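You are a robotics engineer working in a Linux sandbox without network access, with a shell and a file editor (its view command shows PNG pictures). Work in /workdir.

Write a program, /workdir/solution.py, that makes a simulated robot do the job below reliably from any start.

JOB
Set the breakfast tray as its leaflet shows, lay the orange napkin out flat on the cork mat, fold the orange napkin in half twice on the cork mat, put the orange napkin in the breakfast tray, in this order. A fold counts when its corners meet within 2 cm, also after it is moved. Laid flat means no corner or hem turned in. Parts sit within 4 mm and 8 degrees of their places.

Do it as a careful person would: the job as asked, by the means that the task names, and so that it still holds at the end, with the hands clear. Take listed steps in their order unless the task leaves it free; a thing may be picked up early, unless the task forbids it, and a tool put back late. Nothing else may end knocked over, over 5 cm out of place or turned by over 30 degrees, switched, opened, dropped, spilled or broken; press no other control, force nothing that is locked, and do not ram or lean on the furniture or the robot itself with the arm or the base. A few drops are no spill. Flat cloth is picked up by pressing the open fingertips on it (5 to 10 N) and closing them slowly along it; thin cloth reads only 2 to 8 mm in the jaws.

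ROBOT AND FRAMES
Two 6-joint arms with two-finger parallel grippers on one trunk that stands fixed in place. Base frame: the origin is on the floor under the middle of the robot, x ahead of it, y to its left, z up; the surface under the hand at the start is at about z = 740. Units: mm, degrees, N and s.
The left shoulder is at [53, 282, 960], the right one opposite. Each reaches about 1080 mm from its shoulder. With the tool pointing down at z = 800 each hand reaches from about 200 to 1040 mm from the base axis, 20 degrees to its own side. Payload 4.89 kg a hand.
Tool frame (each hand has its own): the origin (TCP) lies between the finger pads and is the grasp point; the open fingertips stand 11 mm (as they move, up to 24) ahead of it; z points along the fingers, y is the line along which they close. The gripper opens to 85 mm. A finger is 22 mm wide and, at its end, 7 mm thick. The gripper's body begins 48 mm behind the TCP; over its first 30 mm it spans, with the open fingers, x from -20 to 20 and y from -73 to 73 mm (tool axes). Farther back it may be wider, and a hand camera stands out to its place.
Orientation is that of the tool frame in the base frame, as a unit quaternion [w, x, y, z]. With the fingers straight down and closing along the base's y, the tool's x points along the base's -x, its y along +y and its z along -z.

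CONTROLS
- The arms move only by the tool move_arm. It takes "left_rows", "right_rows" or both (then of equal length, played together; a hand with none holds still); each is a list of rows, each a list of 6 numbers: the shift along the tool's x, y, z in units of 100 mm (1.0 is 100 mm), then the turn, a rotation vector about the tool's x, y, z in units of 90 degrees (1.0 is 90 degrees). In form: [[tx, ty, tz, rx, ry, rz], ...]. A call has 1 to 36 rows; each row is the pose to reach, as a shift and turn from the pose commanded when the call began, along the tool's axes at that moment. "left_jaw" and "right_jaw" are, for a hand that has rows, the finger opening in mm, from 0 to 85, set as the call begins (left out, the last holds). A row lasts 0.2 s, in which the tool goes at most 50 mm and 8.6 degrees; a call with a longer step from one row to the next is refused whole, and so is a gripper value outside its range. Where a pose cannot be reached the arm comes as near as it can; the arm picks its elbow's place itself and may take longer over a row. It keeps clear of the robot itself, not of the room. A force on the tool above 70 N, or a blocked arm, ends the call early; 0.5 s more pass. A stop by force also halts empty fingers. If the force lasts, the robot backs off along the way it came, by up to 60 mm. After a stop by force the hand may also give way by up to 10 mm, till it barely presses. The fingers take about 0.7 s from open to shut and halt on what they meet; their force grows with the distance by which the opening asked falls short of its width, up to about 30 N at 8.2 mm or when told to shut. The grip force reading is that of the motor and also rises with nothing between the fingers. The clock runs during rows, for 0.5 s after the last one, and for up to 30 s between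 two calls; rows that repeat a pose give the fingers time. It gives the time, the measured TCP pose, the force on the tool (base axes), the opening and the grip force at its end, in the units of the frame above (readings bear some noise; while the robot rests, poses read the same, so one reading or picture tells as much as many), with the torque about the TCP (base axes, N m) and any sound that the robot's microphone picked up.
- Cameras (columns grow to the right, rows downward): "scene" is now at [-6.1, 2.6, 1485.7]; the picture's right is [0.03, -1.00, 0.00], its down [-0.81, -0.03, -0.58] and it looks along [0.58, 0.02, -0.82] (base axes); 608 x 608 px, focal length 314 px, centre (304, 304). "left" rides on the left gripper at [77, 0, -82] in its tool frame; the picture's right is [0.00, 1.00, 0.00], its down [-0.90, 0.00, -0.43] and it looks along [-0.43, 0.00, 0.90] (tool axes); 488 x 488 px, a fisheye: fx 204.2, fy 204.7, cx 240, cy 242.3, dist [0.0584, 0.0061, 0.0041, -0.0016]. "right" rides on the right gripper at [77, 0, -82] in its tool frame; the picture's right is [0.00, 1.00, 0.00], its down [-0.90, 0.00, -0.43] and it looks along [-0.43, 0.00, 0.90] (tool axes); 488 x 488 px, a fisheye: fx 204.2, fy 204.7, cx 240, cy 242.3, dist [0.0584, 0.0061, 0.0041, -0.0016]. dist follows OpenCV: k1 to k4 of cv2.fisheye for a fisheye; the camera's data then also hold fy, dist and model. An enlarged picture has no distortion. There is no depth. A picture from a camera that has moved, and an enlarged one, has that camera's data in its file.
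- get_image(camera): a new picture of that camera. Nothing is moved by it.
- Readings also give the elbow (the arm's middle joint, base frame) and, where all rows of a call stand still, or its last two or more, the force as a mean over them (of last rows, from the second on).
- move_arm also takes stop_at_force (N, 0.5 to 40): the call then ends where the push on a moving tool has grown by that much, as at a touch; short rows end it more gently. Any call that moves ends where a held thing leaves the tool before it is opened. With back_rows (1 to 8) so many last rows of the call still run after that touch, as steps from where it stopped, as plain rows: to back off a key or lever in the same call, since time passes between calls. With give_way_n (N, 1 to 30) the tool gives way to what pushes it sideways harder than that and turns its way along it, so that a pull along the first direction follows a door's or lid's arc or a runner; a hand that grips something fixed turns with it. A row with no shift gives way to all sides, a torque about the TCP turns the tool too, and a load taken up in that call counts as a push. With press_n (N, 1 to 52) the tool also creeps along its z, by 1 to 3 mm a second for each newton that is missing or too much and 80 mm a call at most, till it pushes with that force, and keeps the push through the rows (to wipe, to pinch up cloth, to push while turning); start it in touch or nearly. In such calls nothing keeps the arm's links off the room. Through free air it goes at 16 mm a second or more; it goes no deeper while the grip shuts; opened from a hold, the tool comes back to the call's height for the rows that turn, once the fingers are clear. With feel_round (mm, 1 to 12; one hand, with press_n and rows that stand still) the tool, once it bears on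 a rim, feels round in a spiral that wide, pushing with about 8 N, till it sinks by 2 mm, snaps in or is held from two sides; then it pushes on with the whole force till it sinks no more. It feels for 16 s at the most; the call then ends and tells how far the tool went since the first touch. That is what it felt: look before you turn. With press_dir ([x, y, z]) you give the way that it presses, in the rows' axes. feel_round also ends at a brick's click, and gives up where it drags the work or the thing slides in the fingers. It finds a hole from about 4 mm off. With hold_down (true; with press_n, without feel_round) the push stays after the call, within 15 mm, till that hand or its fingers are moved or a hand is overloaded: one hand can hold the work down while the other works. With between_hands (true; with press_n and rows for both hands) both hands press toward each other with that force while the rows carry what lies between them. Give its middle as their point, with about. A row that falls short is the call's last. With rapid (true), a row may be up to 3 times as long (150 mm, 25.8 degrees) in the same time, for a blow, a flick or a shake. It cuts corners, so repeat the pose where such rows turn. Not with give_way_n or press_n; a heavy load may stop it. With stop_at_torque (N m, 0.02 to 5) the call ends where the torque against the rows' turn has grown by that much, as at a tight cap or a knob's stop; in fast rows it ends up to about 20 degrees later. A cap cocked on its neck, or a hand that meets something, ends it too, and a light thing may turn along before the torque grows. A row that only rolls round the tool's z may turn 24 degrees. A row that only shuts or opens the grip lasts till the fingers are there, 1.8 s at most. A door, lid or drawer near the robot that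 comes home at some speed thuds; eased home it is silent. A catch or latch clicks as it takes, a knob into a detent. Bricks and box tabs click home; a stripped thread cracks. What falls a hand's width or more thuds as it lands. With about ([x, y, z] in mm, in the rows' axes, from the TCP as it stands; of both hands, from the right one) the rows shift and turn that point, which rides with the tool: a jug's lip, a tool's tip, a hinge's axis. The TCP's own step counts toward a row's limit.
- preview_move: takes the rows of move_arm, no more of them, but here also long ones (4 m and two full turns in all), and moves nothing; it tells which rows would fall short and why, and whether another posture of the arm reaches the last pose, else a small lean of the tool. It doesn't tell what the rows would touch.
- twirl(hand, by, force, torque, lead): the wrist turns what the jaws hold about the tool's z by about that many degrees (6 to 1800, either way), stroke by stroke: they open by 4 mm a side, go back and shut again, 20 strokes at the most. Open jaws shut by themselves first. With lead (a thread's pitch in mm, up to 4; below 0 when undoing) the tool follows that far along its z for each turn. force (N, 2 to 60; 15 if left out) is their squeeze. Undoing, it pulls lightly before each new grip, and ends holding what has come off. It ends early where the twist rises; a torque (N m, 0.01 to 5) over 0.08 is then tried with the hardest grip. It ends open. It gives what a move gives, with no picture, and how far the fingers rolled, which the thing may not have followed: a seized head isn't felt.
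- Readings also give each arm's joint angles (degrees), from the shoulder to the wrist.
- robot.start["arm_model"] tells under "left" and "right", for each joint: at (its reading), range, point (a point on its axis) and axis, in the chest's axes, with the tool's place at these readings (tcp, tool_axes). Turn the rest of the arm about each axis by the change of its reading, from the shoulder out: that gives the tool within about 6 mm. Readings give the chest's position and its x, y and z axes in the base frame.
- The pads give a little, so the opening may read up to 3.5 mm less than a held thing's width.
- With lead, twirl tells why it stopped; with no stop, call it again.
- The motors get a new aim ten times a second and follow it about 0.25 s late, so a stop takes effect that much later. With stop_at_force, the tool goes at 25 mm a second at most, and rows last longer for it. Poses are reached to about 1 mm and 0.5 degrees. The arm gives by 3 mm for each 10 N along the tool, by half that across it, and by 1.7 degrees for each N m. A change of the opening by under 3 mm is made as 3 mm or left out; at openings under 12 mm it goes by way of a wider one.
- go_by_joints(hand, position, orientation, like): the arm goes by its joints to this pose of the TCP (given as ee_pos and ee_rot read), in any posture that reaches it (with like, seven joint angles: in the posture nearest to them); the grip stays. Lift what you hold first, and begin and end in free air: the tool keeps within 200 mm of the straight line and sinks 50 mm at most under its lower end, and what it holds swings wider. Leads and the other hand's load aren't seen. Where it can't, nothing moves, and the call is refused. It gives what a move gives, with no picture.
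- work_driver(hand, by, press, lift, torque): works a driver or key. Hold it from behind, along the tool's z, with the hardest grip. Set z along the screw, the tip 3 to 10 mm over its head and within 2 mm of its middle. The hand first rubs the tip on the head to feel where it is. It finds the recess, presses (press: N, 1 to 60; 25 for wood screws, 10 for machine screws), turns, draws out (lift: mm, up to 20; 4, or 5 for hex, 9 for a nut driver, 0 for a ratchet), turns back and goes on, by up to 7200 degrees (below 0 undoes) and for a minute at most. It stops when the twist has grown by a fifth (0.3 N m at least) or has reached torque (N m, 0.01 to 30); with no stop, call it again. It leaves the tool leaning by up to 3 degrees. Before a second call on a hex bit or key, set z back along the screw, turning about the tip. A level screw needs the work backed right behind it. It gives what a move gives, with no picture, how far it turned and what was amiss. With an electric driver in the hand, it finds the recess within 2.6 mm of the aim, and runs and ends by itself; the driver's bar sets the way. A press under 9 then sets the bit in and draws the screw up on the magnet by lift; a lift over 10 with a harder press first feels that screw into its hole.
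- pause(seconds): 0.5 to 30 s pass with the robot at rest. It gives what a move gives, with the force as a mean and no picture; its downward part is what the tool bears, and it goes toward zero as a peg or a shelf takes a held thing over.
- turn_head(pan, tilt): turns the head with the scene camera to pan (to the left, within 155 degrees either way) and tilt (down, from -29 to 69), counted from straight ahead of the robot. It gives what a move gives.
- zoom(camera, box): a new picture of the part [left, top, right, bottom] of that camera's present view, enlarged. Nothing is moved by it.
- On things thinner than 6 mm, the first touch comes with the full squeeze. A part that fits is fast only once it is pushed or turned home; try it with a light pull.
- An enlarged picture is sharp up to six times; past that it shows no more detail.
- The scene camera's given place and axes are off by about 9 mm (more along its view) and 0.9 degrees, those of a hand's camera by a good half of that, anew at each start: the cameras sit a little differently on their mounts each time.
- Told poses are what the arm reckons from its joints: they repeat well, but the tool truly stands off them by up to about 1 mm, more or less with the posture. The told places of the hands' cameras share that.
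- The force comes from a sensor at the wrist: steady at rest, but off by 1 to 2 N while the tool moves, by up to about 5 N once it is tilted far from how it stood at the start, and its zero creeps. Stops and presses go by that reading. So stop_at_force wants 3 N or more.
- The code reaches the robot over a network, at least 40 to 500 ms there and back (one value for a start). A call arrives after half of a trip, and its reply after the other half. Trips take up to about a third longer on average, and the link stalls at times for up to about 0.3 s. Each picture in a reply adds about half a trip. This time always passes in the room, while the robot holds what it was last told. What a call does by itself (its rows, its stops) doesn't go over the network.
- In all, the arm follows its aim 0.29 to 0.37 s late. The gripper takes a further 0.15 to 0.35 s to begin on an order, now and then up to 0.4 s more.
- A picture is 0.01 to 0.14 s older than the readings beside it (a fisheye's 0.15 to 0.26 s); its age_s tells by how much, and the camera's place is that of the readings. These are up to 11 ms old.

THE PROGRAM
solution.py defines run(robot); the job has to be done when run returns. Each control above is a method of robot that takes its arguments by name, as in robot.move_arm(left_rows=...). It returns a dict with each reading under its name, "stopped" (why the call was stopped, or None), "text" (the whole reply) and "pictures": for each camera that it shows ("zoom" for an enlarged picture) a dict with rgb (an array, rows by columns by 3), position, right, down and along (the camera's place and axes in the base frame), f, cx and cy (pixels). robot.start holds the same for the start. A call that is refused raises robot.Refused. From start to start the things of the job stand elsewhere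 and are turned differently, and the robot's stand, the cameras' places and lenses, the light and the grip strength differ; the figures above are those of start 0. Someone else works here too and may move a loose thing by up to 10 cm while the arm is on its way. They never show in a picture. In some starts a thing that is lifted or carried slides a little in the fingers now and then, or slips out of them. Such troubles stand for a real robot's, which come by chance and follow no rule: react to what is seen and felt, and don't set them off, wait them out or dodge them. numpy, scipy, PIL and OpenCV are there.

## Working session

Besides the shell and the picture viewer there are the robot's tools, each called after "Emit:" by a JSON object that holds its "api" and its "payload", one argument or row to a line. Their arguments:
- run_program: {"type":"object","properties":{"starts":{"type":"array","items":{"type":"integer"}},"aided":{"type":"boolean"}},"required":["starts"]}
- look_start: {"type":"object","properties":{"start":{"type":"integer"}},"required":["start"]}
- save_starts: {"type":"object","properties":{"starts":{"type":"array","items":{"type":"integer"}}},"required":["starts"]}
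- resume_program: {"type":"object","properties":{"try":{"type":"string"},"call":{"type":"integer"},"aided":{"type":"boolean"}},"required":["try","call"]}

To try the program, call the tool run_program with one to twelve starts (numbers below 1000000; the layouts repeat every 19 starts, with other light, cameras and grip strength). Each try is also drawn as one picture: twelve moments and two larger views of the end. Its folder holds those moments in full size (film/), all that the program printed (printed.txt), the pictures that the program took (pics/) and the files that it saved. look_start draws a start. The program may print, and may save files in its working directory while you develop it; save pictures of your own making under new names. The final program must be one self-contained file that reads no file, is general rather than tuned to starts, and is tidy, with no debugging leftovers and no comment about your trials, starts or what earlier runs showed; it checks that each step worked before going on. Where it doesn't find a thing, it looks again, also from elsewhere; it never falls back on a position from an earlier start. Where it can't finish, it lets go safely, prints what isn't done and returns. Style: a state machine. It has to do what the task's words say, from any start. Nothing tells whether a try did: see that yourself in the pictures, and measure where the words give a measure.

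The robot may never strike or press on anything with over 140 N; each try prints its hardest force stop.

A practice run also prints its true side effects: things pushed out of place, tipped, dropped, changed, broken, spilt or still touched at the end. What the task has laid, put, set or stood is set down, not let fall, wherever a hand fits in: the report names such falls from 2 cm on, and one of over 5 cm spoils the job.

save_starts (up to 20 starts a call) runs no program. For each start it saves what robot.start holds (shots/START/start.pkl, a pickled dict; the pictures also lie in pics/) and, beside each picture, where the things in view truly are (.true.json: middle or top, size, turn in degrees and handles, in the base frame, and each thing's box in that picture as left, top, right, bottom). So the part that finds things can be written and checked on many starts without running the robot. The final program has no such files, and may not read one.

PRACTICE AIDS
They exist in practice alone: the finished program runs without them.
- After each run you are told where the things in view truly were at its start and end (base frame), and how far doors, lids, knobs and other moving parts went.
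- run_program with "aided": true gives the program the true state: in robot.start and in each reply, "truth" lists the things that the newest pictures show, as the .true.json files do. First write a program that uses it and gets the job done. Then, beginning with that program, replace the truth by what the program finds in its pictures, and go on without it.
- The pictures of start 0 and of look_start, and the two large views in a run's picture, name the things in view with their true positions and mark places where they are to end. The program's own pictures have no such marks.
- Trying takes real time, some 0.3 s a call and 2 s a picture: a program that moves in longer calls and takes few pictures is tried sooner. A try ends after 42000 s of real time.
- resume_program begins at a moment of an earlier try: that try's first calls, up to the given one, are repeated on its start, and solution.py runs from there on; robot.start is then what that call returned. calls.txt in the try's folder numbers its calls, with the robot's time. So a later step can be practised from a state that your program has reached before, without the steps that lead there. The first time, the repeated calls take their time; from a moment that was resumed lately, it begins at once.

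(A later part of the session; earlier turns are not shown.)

View /workdir/pics/m.png

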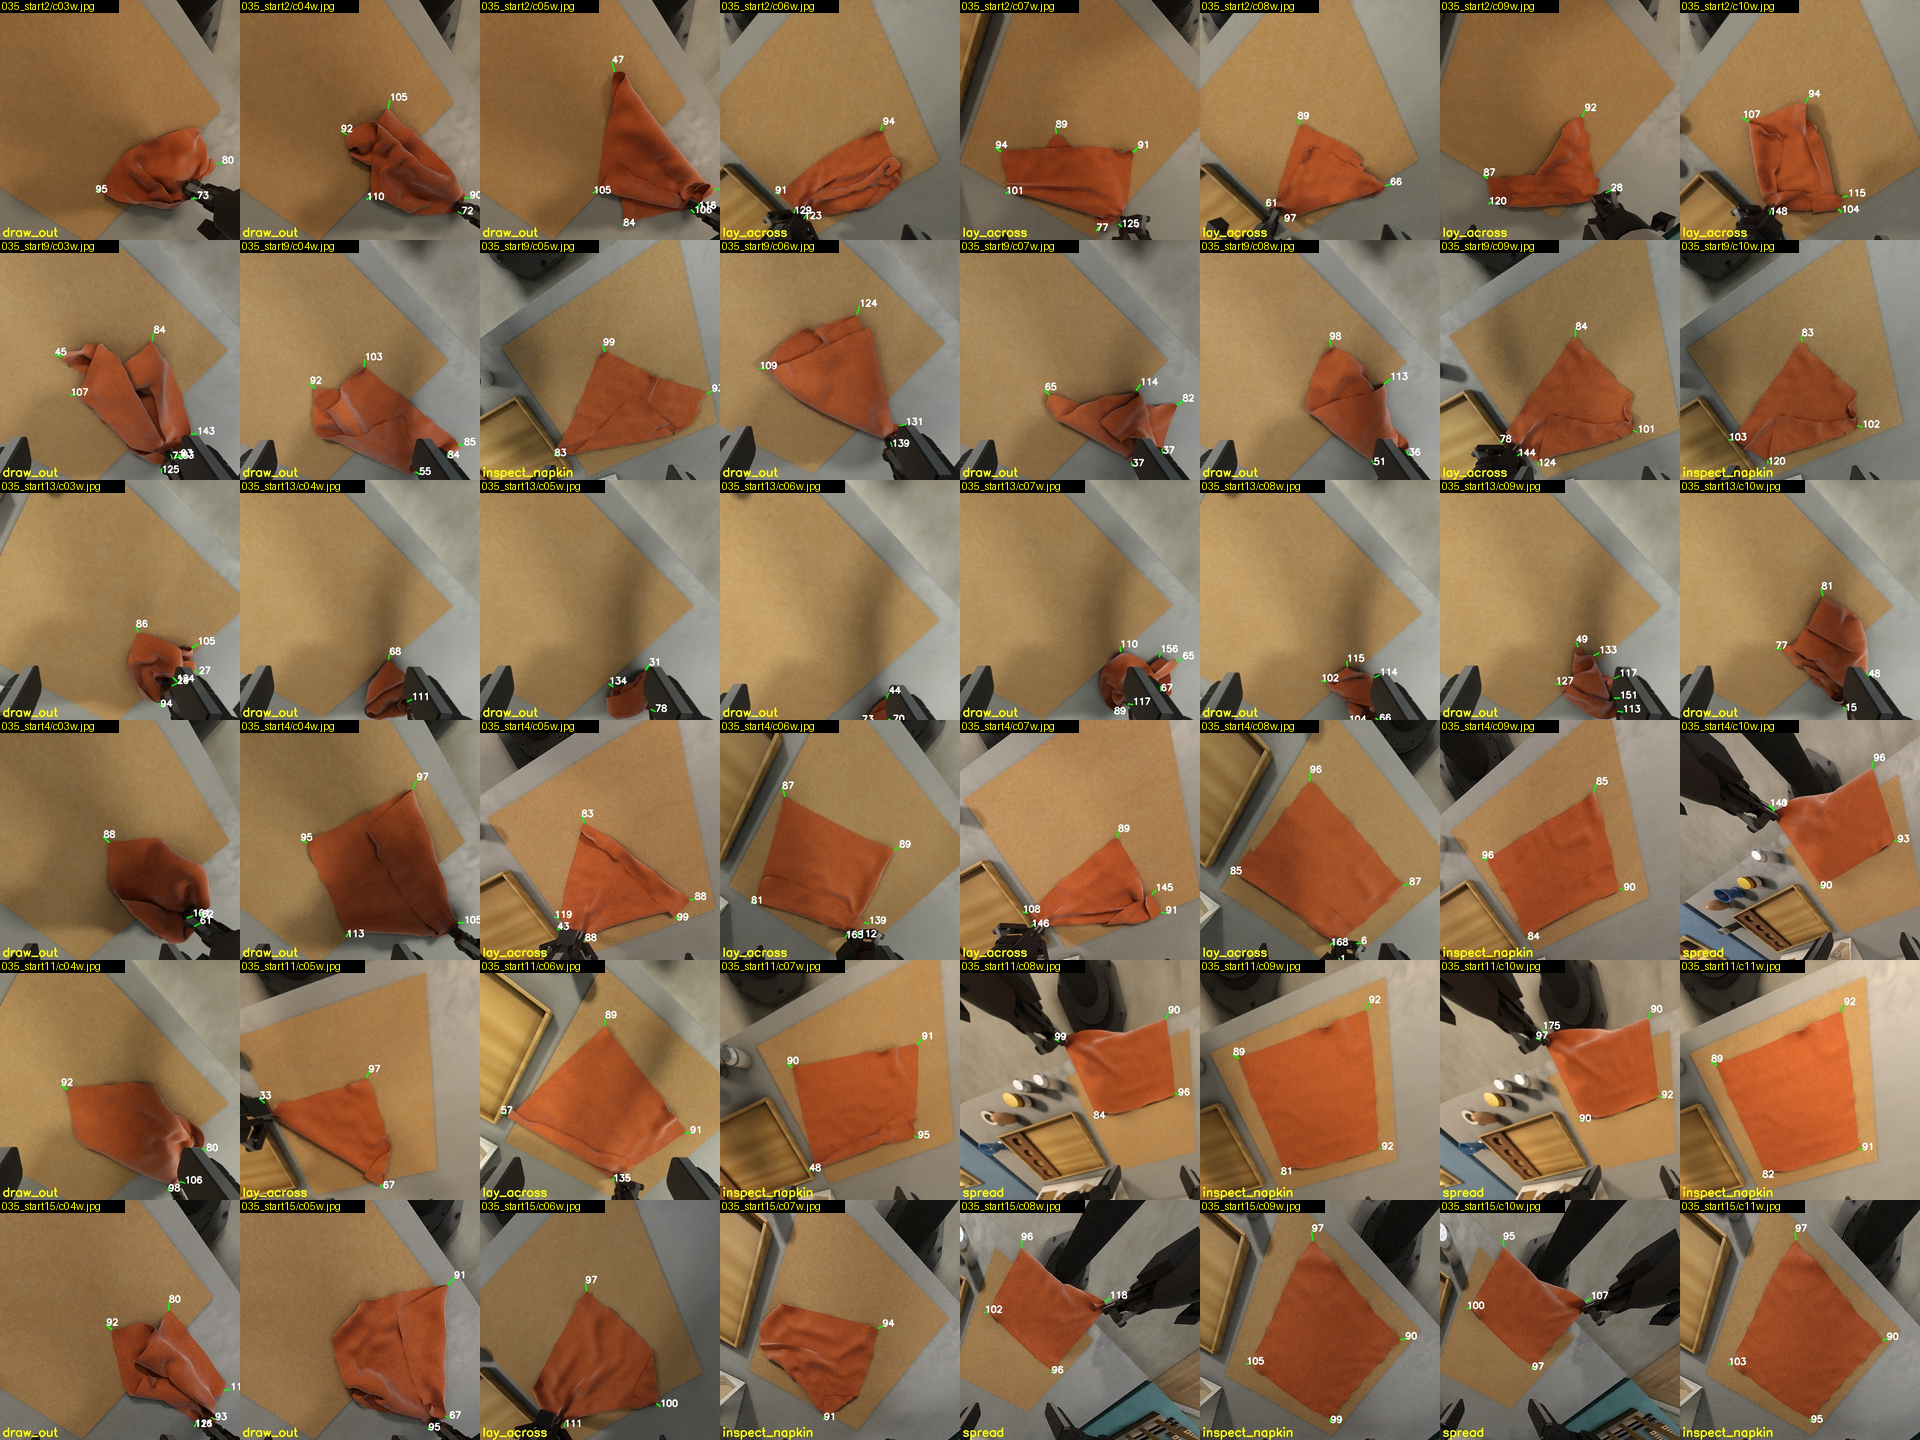

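```bash
cd /workdir && ls -la dev && wc -l dev/p*.py && cat mk rs lg
```

```text
total 276
drwxr-xr-x 2 agent agent  4096 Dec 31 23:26 .
drwxr-xr-x 8 agent agent  4096 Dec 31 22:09 ..
-rw-r--r-- 1 agent agent  4592 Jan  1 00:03 dbg.py
-rw-r--r-- 1 agent agent  1236 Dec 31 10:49 e1.py
-rw-r--r-- 1 agent agent   745 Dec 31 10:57 e2.py
-rw-r--r-- 1 agent agent  1473 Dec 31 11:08 e3.py
-rw-r--r-- 1 agent agent  1381 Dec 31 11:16 e4.py
-rw-r--r-- 1 agent agent   382 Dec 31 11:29 e5.py
-rw-r--r-- 1 agent agent   193 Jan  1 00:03 e6.py
-rw-r--r-- 1 agent agent   482 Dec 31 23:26 e7.py
-rw-r--r-- 1 agent agent  1023 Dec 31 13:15 e8.py
-rw-r--r-- 1 agent agent   673 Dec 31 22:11 lp.py
-rw-r--r-- 1 agent agent 16138 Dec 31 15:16 old_p7.txt
-rw-r--r-- 1 agent agent 21869 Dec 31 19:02 old_p7b.txt
-rw-r--r-- 1 agent agent 23826 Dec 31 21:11 old_p7c.txt
-rw-r--r-- 1 agent agent 22979 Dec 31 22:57 old_p7d.txt
-rw-r--r-- 1 agent agent  6179 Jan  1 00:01 p1_base.py
-rw-r--r-- 1 agent agent  6320 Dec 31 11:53 p2_see.py
-rw-r--r-- 1 agent agent  6477 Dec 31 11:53 p3_parts.py
-rw-r--r-- 1 agent agent  6264 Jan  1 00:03 p4_cloth.py
-rw-r--r-- 1 agent agent  8634 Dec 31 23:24 p5_body.py
-rw-r--r-- 1 agent agent 10851 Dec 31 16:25 p6_tray.py
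-rw-r--r-- 1 agent agent 21710 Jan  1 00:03 p7_napkin.py
-rw-r--r-- 1 agent agent  1104 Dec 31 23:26 res.py
-rw-r--r-- 1 agent agent   849 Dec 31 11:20 t1.py
-rw-r--r-- 1 agent agent   760 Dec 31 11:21 t2.py
-rw-r--r-- 1 agent agent  1306 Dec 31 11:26 t3.py
-rw-r--r-- 1 agent agent  1038 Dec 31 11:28 t4.py
-rw-r--r-- 1 agent agent   776 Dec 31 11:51 t5.py
-rw-r--r-- 1 agent agent  1392 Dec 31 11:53 t6.py
-rw-r--r-- 1 agent agent   665 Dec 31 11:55 t7.py
-rw-r--r-- 1 agent agent   829 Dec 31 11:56 t8.py
-rw-r--r-- 1 agent agent  2731 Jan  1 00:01 t9.py
-rw-r--r-- 1 agent agent   779 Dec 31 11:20 tl.py
-rw-r--r-- 1 agent agent  7462 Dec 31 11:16 xlib.py
-rw-r--r-- 1 agent agent   899 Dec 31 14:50 xs.py
  178 dev/p1_base.py
  133 dev/p2_see.py
  151 dev/p3_parts.py
  119 dev/p4_cloth.py
  191 dev/p5_body.py
  228 dev/p6_tray.py
  412 dev/p7_napkin.py
 1412 total
#!/bin/bash
cd /workdir/dev; cat "$@" > ../solution.py; python3 -m py_compile ../solution.py; date
#!/bin/bash
# ./rs TRYDIR driver.py : builds solution.py for resume_program with that try's calibration
cd /workdir
python3 - "$1" <<'P'
import pickle,sys
e,m,t=pickle.load(open('runs/%s/cal.pkl'%sys.argv[1],'rb'))
open('dev/res.py','w').write(f'''
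def resumed(robot,cls=None):
    spy=Spy(robot); job=(cls or NapkinServing)(Body(spy)); job.waiting=[]
    e={{k:np.array(v) for k,v in {({k:v.tolist() for k,v in e.items()})}.items()}}
    job.body.errors.update(e); job.mat=Slab(MAT_SIZE,*{m.tolist()}); job.tray=Slab(TRAY_SIZE,*{t.tolist()}); job.facing=0.7*job.mat.yaw
    pickle.dump((e,job.mat.place,job.tray.place),open('cal.pkl','wb'))
    for h in SIDE:
        if 0.4<job.body.opening(h)<12:
            p=job.body.pose(h); job.holds[h]=Hold(p.p+24*p.R[:,2],wrap(yaw_of(p)))
    job.cloth=Cloth(circle(job.mat.point(0,0,MAT_Z),100)); job.napkin=job.cloth.centre
    return spy,job
''')
P
./mk p1_base.py p2_see.py p3_parts.py p4_cloth.py p5_body.py p6_tray.py p7_napkin.py dbg.py res.py $2
#!/bin/bash
cut -c1-220 runs/$1/log.txt | sed 's/F\[[^]]*\]//g; s/move_arm//; s/_rows//g; s/\.[0-9]\([],]\)/\1/g; s/, /,/g; s/ r[0-9]*\]/]/; s/  */ /g' | grep -v -E 'camera=|stops so far'
```

```bash
cd /workdir && cat dev/p1_base.py dev/p2_see.py
```

```text
"""Sets the breakfast tray, then spreads, folds and serves the napkin.

Lengths are in mm, angles in degrees, and places in the robot's base frame.
"""
import itertools
from collections import Counter, namedtuple

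import cv2
import numpy as np
from scipy.optimize import least_squares
from scipy.spatial.transform import Rotation

UP = np.array([0.0, 0.0, 1.0])
SIDE = {"left": 1, "right": -1}
OTHER = {"left": "right", "right": "left"}

TABLE_Z = 740.0
MAT_SIZE = (380.0, 380.0, 3.0)
TRAY_SIZE = (240.0, 330.0, 24.0)
MAT_Z = TABLE_Z + MAT_SIZE[2]
TRAY_FLOOR_Z = TABLE_Z + 6.0

Pose = namedtuple("Pose", "p R")
Hold = namedtuple("Hold", "tip yaw tilt", defaults=(0.0,))


# ---------------------------------------------------------------- geometry

def vec(*values):
    return np.array(values, float)


def norm(v):
    return np.linalg.norm(v, axis=-1)


def unit(v):
    return v / np.maximum(norm(v), 1e-9)[..., None]


def at_height(p, z):
    return vec(p[0], p[1], z)


def level(v):
    return at_height(v, 0.0)


def heading(angle):
    a = np.radians(angle)
    return np.stack([np.cos(a), np.sin(a), np.zeros_like(a)], -1)


def bearing(v):
    return np.degrees(np.arctan2(v[..., 1], v[..., 0]))


def wrap(angle, period=360.0):
    return (angle + period / 2) % period - period / 2


def spin(axis, angle):
    return Rotation.from_rotvec(unit(axis) * np.radians(angle)).as_matrix()


def tool_down(yaw):
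    """Fingers straight down, closing across the heading `yaw`, with the camera behind."""
    return spin(UP, yaw) @ np.diag([-1.0, 1.0, -1.0])


def circle(centre, radius, count=24):
    return centre + radius * heading(np.arange(count) * 360.0 / count)


class Slab:
    """A box that lies on the table; `ahead` and `left` are its own axes."""

    def __init__(self, size, x, y, yaw):
        self.size, self.place, self.yaw = size, vec(x, y, yaw), yaw
        self.centre = vec(x, y, TABLE_Z)
        self.ahead, self.left = heading(yaw), heading(yaw + 90.0)

    def point(self, ahead, left, z=TABLE_Z):
        return at_height(self.centre + ahead * self.ahead + left * self.left, z)

    def local(self, points):
        return (points - self.centre) @ np.column_stack([self.ahead, self.left])

    def outside_by(self, points):
        return (np.abs(self.local(points)) - vec(*self.size[:2]) / 2).max(-1)

    def vertices(self):
        a, b, h = self.size
        return np.array([self.point(i * a / 2, j * b / 2, TABLE_Z + k * h)
                         for i in (-1, 1) for j in (-1, 1) for k in (0, 1)])


# ----------------------------------------------------------------- cameras

class View:
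    """A picture with its camera; `error` (shift, turn) corrects the camera's told place."""

    def __init__(self, picture, error=(0.0,) * 6):
        self.picture, self.rgb = picture, picture["rgb"]
        told = np.column_stack([picture["right"], picture["down"], picture["along"]])
        self.position = picture["position"] + told @ error[:3]
        self.axes = told @ Rotation.from_rotvec(np.radians(error[3:])).as_matrix()
        self.focal = vec(picture["f"], picture.get("fy", picture["f"]))
        self.middle = vec(picture["cx"], picture["cy"])
        self.dist = picture.get("dist")

    def _bent(self, angle):
        return angle * np.polyval(np.r_[self.dist[::-1], 1.0], angle ** 2)

    def project(self, points):
        q = (points - self.position) @ self.axes
        if self.dist is None:
            return self.middle + self.focal * q[..., :2] / np.maximum(q[..., 2:], 1.0)
        angle = np.arctan2(norm(q[..., :2]), q[..., 2])
        return self.middle + self.focal * unit(q[..., :2]) * self._bent(angle)[..., None]

    def slopes(self, pixels):
        q = (pixels - self.middle) / self.focal
        if self.dist is None:
            return q
        angles = np.linspace(0.0, 1.5, 300)
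        return unit(q) * np.tan(np.interp(norm(q), self._bent(angles), angles))[..., None]

    def on_plane(self, pixels, z):
        rays = self.slopes(pixels) @ self.axes[:, :2].T + self.axes[:, 2]
        return self.position + rays * ((z - self.position[2]) / rays[..., 2:])

    def pixels_per_mm(self, z):
        """The scale, in the picture's middle, of things at this height."""
        return self.focal[0] * self.axes[2, 2] / (z - self.position[2])

    def holds(self, pixels, margin=2):
        return np.all((pixels >= margin) & (pixels < len(self.rgb) - margin), -1)

    def shows(self, points, margin=2):
        return self.holds(self.project(points), margin)

    def sample(self, image, points):
        return sample(image, self.project(points))

    def zoom_box(self, points):
        """The square of this view whose enlargement frames the points most tightly."""
        size = len(self.rgb)
        wanted = self.slopes(np.clip(self.project(points), 1, size - 1))
        centres = np.arange(8, size, 6)
        x, y, half = (g.ravel() for g in np.meshgrid(centres, centres, np.arange(20, size // 2, 5)))
        fits = (np.minimum(x, y) >= half) & (np.maximum(x, y) + half <= size)
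        boxes = np.column_stack([x - half, y - half, x + half, y + half])[fits]
        corners = self.slopes(boxes[:, [[0, 1], [2, 1], [0, 3], [2, 3]]])
        low, high = corners.min(1), corners.max(1)
        centre, span = (low + high) / 2, (high - low).max(1) / 2
        needed = np.maximum(wanted.max(0) - centre, centre - wanted.min(0)).max(1)
        return boxes[np.argmin(span + 20 * np.maximum(needed - span, 0))].tolist()


def sample(image, pixels):
    grid = np.float32(pixels if pixels.ndim == 3 else pixels[None])
    values = cv2.remap(image, grid[..., 0], grid[..., 1], cv2.INTER_LINEAR)
    return values if pixels.ndim == 3 else values[0]


class Plan:
    """A square grid on a level plane, to look at a picture from straight above."""

    def __init__(self, centre, half, step=1.0):
        self.origin, self.step = centre - vec(half, half, 0), step
        cells = np.arange(int(2 * half / step) + 1)
        self.points = self.point(np.stack(np.meshgrid(cells, cells), -1))

    def point(self, cells):
        return self.origin + self.step * (np.asarray(cells, float) @ np.eye(2, 3))


# ----------------------------------------------------- colours and outlines

class Colours:
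    """A picture's colours, with the cast of its grey surfaces taken out."""

    def __init__(self, rgb):
        image = cv2.GaussianBlur(np.float32(rgb), (0, 0), 0.8)
        high, low = image.max(-1), image.min(-1)
        grey = image[(high - low < 0.22 * high) & (high > 60) & (high < 245)]
        if len(grey) > 2000:
            image /= np.median(grey / grey.mean(1, keepdims=True), axis=0)
        self.hue, self.saturation, self.value = cv2.split(cv2.cvtColor(image, cv2.COLOR_RGB2HSV))
        self.image, self.light, self.warmth = image, image.mean(-1), image[..., 0] - image[..., 2]

    def mask(self, low_hue, high_hue, saturation):
        in_range = (self.hue - low_hue) % 360 < high_hue - low_hue
        return np.uint8(in_range & (self.saturation > saturation) & (self.value > 25))


def disc(radius):
    return cv2.getStructuringElement(cv2.MORPH_ELLIPSE, (2 * int(radius) + 1,) * 2)


def outlines(mask):
    found, _ = cv2.findContours(mask, cv2.RETR_EXTERNAL, cv2.CHAIN_APPROX_NONE)
    return sorted(found, key=cv2.contourArea, reverse=True)


def match_edges(view, image, vertices, reach, spacing=3.0):
    """Finds where `image` falls off within `reach` of a convex body's outline, its shaded foot left out.

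    Gives the outline points as weights on the vertices, their outward normals,
    the matching pixels, and the share of the outline that was matched.
    """
    pixels = view.project(vertices)
    hull = cv2.convexHull(np.float32(pixels), returnPoints=False).ravel()
    weights, normals = [], []
    for a, b in zip(hull, np.roll(hull, -1)):
        side = pixels[b] - pixels[a]
        count = int(np.clip(norm(side) / spacing, 1, 120))
        part = np.zeros((count, len(vertices)))
        part[:, b] = (np.arange(count) + 0.5) / count
        part[:, a] = 1 - part[:, b]
        normal = unit(vec(side[1], -side[0]))
        weights.append(part)
        normals.append(np.tile(normal * np.sign(normal @ (pixels[a] - pixels.mean(0))), (count, 1)))
    weights, normals = np.vstack(weights), np.vstack(normals)
    start = view.project(weights @ vertices)
    reach = max(1.5, reach * view.pixels_per_mm(vertices[:, 2].max()))
    steps = np.arange(-reach - 1, reach + 1.1, 0.5)
    fall = -np.gradient(sample(image, start[:, None] + steps[:, None] * normals[:, None]), axis=1)
    best = np.argmax(fall[:, 1:-1], axis=1) + 1
    before, peak, after = (fall[np.arange(len(best)), best + k] for k in (-1, 0, 1))
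    offset = steps[best] + 0.25 * (after - before) / np.maximum(2 * peak - before - after, 1e-6)
    found = start + offset[:, None] * normals
    heights = weights @ vertices[:, 2]
    clear = (heights > vertices[:, 2].max() - 4) | (heights > TABLE_Z + 20)
    good = clear & (peak > 1.5) & (peak >= np.maximum(before, after)) & view.holds(found, 4)
    return weights[good], normals[good], found[good], good.sum() / max(clear.sum(), 1)


def fit_outlines(model, start, spread, reaches):
    """Fits parameters so that the bodies of model(x) = [(view, image, vertices)] meet their edges.

    `spread` is how far each parameter is expected to stray from `start`.
    Gives the parameters and, for each body, the share of its outline that was seen.
    """
    x = start
    for reach in reaches:
        matches = [match_edges(*body, reach) for body in model(x)]

        def residuals(y):
            gaps = [np.sum((view.project(weights @ vertices) - pixels) * normals, 1)
                    for (view, _, vertices), (weights, normals, pixels, _) in zip(model(y), matches)]
            gaps = np.concatenate(gaps)
            soft = max(0.5, reach / 2)
            return np.r_[gaps / (1 + (gaps / soft) ** 2) ** 0.4, 2.0 * (y - start) / spread]

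        x = least_squares(residuals, x, x_scale=spread, max_nfev=12).x
    return x, [match_edges(*body, 0.7)[3] for body in model(x)]


# ------------------------------------------------------------ mat and tray

def find_slab(view, size, around, facing):
    """The wood- or cork-coloured rectangle of this size that the view shows, or None."""
    plan = Plan(at_height(around, TABLE_Z + size[2] / 2), 800, 3.0)
    mask = view.sample(Colours(view.rgb).mask(20, 50, 0.3), plan.points)
    mask = cv2.morphologyEx(cv2.morphologyEx(mask, cv2.MORPH_CLOSE, disc(1)), cv2.MORPH_OPEN, disc(11))
    best, least = None, 0.2
    for outline in outlines(mask):
        cell, sides, angle = cv2.minAreaRect(outline)
        if cv2.contourArea(outline) < 0.7 * sides[0] * sides[1]:
            continue
        yaw = facing + wrap(angle - facing, 90.0)
        if abs(wrap(yaw - angle, 180.0)) > 45:
            sides = sides[::-1]
        misfit = np.abs(np.log(vec(*sides) * plan.step / size[:2])).max()
        if misfit < least:
            best, least = Slab(size, *plan.point(cell)[:2], yaw), misfit
    return best


def refine_slab(view, slab, reaches=(12, 4, 1.5)):
    """The slab fitted to its edges in the view, and the share of them that was seen."""
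    warmth = Colours(view.rgb).warmth
    place, seen = fit_outlines(lambda x: [(view, warmth, Slab(slab.size, *x).vertices())],
                               slab.place, vec(30, 30, 8), reaches)
    return Slab(slab.size, *place), seen[0]


def calibrate(pictures, mat, tray):
    """Fits the cameras' mounting errors and both slabs to pictures [(camera, picture)].

    Gives the errors by camera, the mat, the tray, and how much of the worse seen outline was matched.
    """
    cameras = sorted({camera for camera, _ in pictures})
    warmths = [Colours(picture["rgb"]).warmth for _, picture in pictures]

    def unpack(x):
        return dict(zip(cameras, x[6:].reshape(-1, 6))), Slab(MAT_SIZE, *x[:3]), Slab(TRAY_SIZE, *x[3:6])

    def model(x):
        errors, *slabs = unpack(x)
        views = [View(picture, errors[camera]) for camera, picture in pictures]
        return [(view, warmth, slab.vertices()) for view, warmth in zip(views, warmths) for slab in slabs]

    start = np.r_[mat.place, tray.place, np.zeros(6 * len(cameras))]
    spread = np.r_[(30, 30, 5) * 2, (5, 5, 7, 0.6, 0.6, 0.6) * len(cameras)]
    x, seen = fit_outlines(model, start, spread, (22, 14, 7, 3, 1.5, 1))
    return (*unpack(x), min(max(seen[0::2]), max(seen[1::2])))
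```

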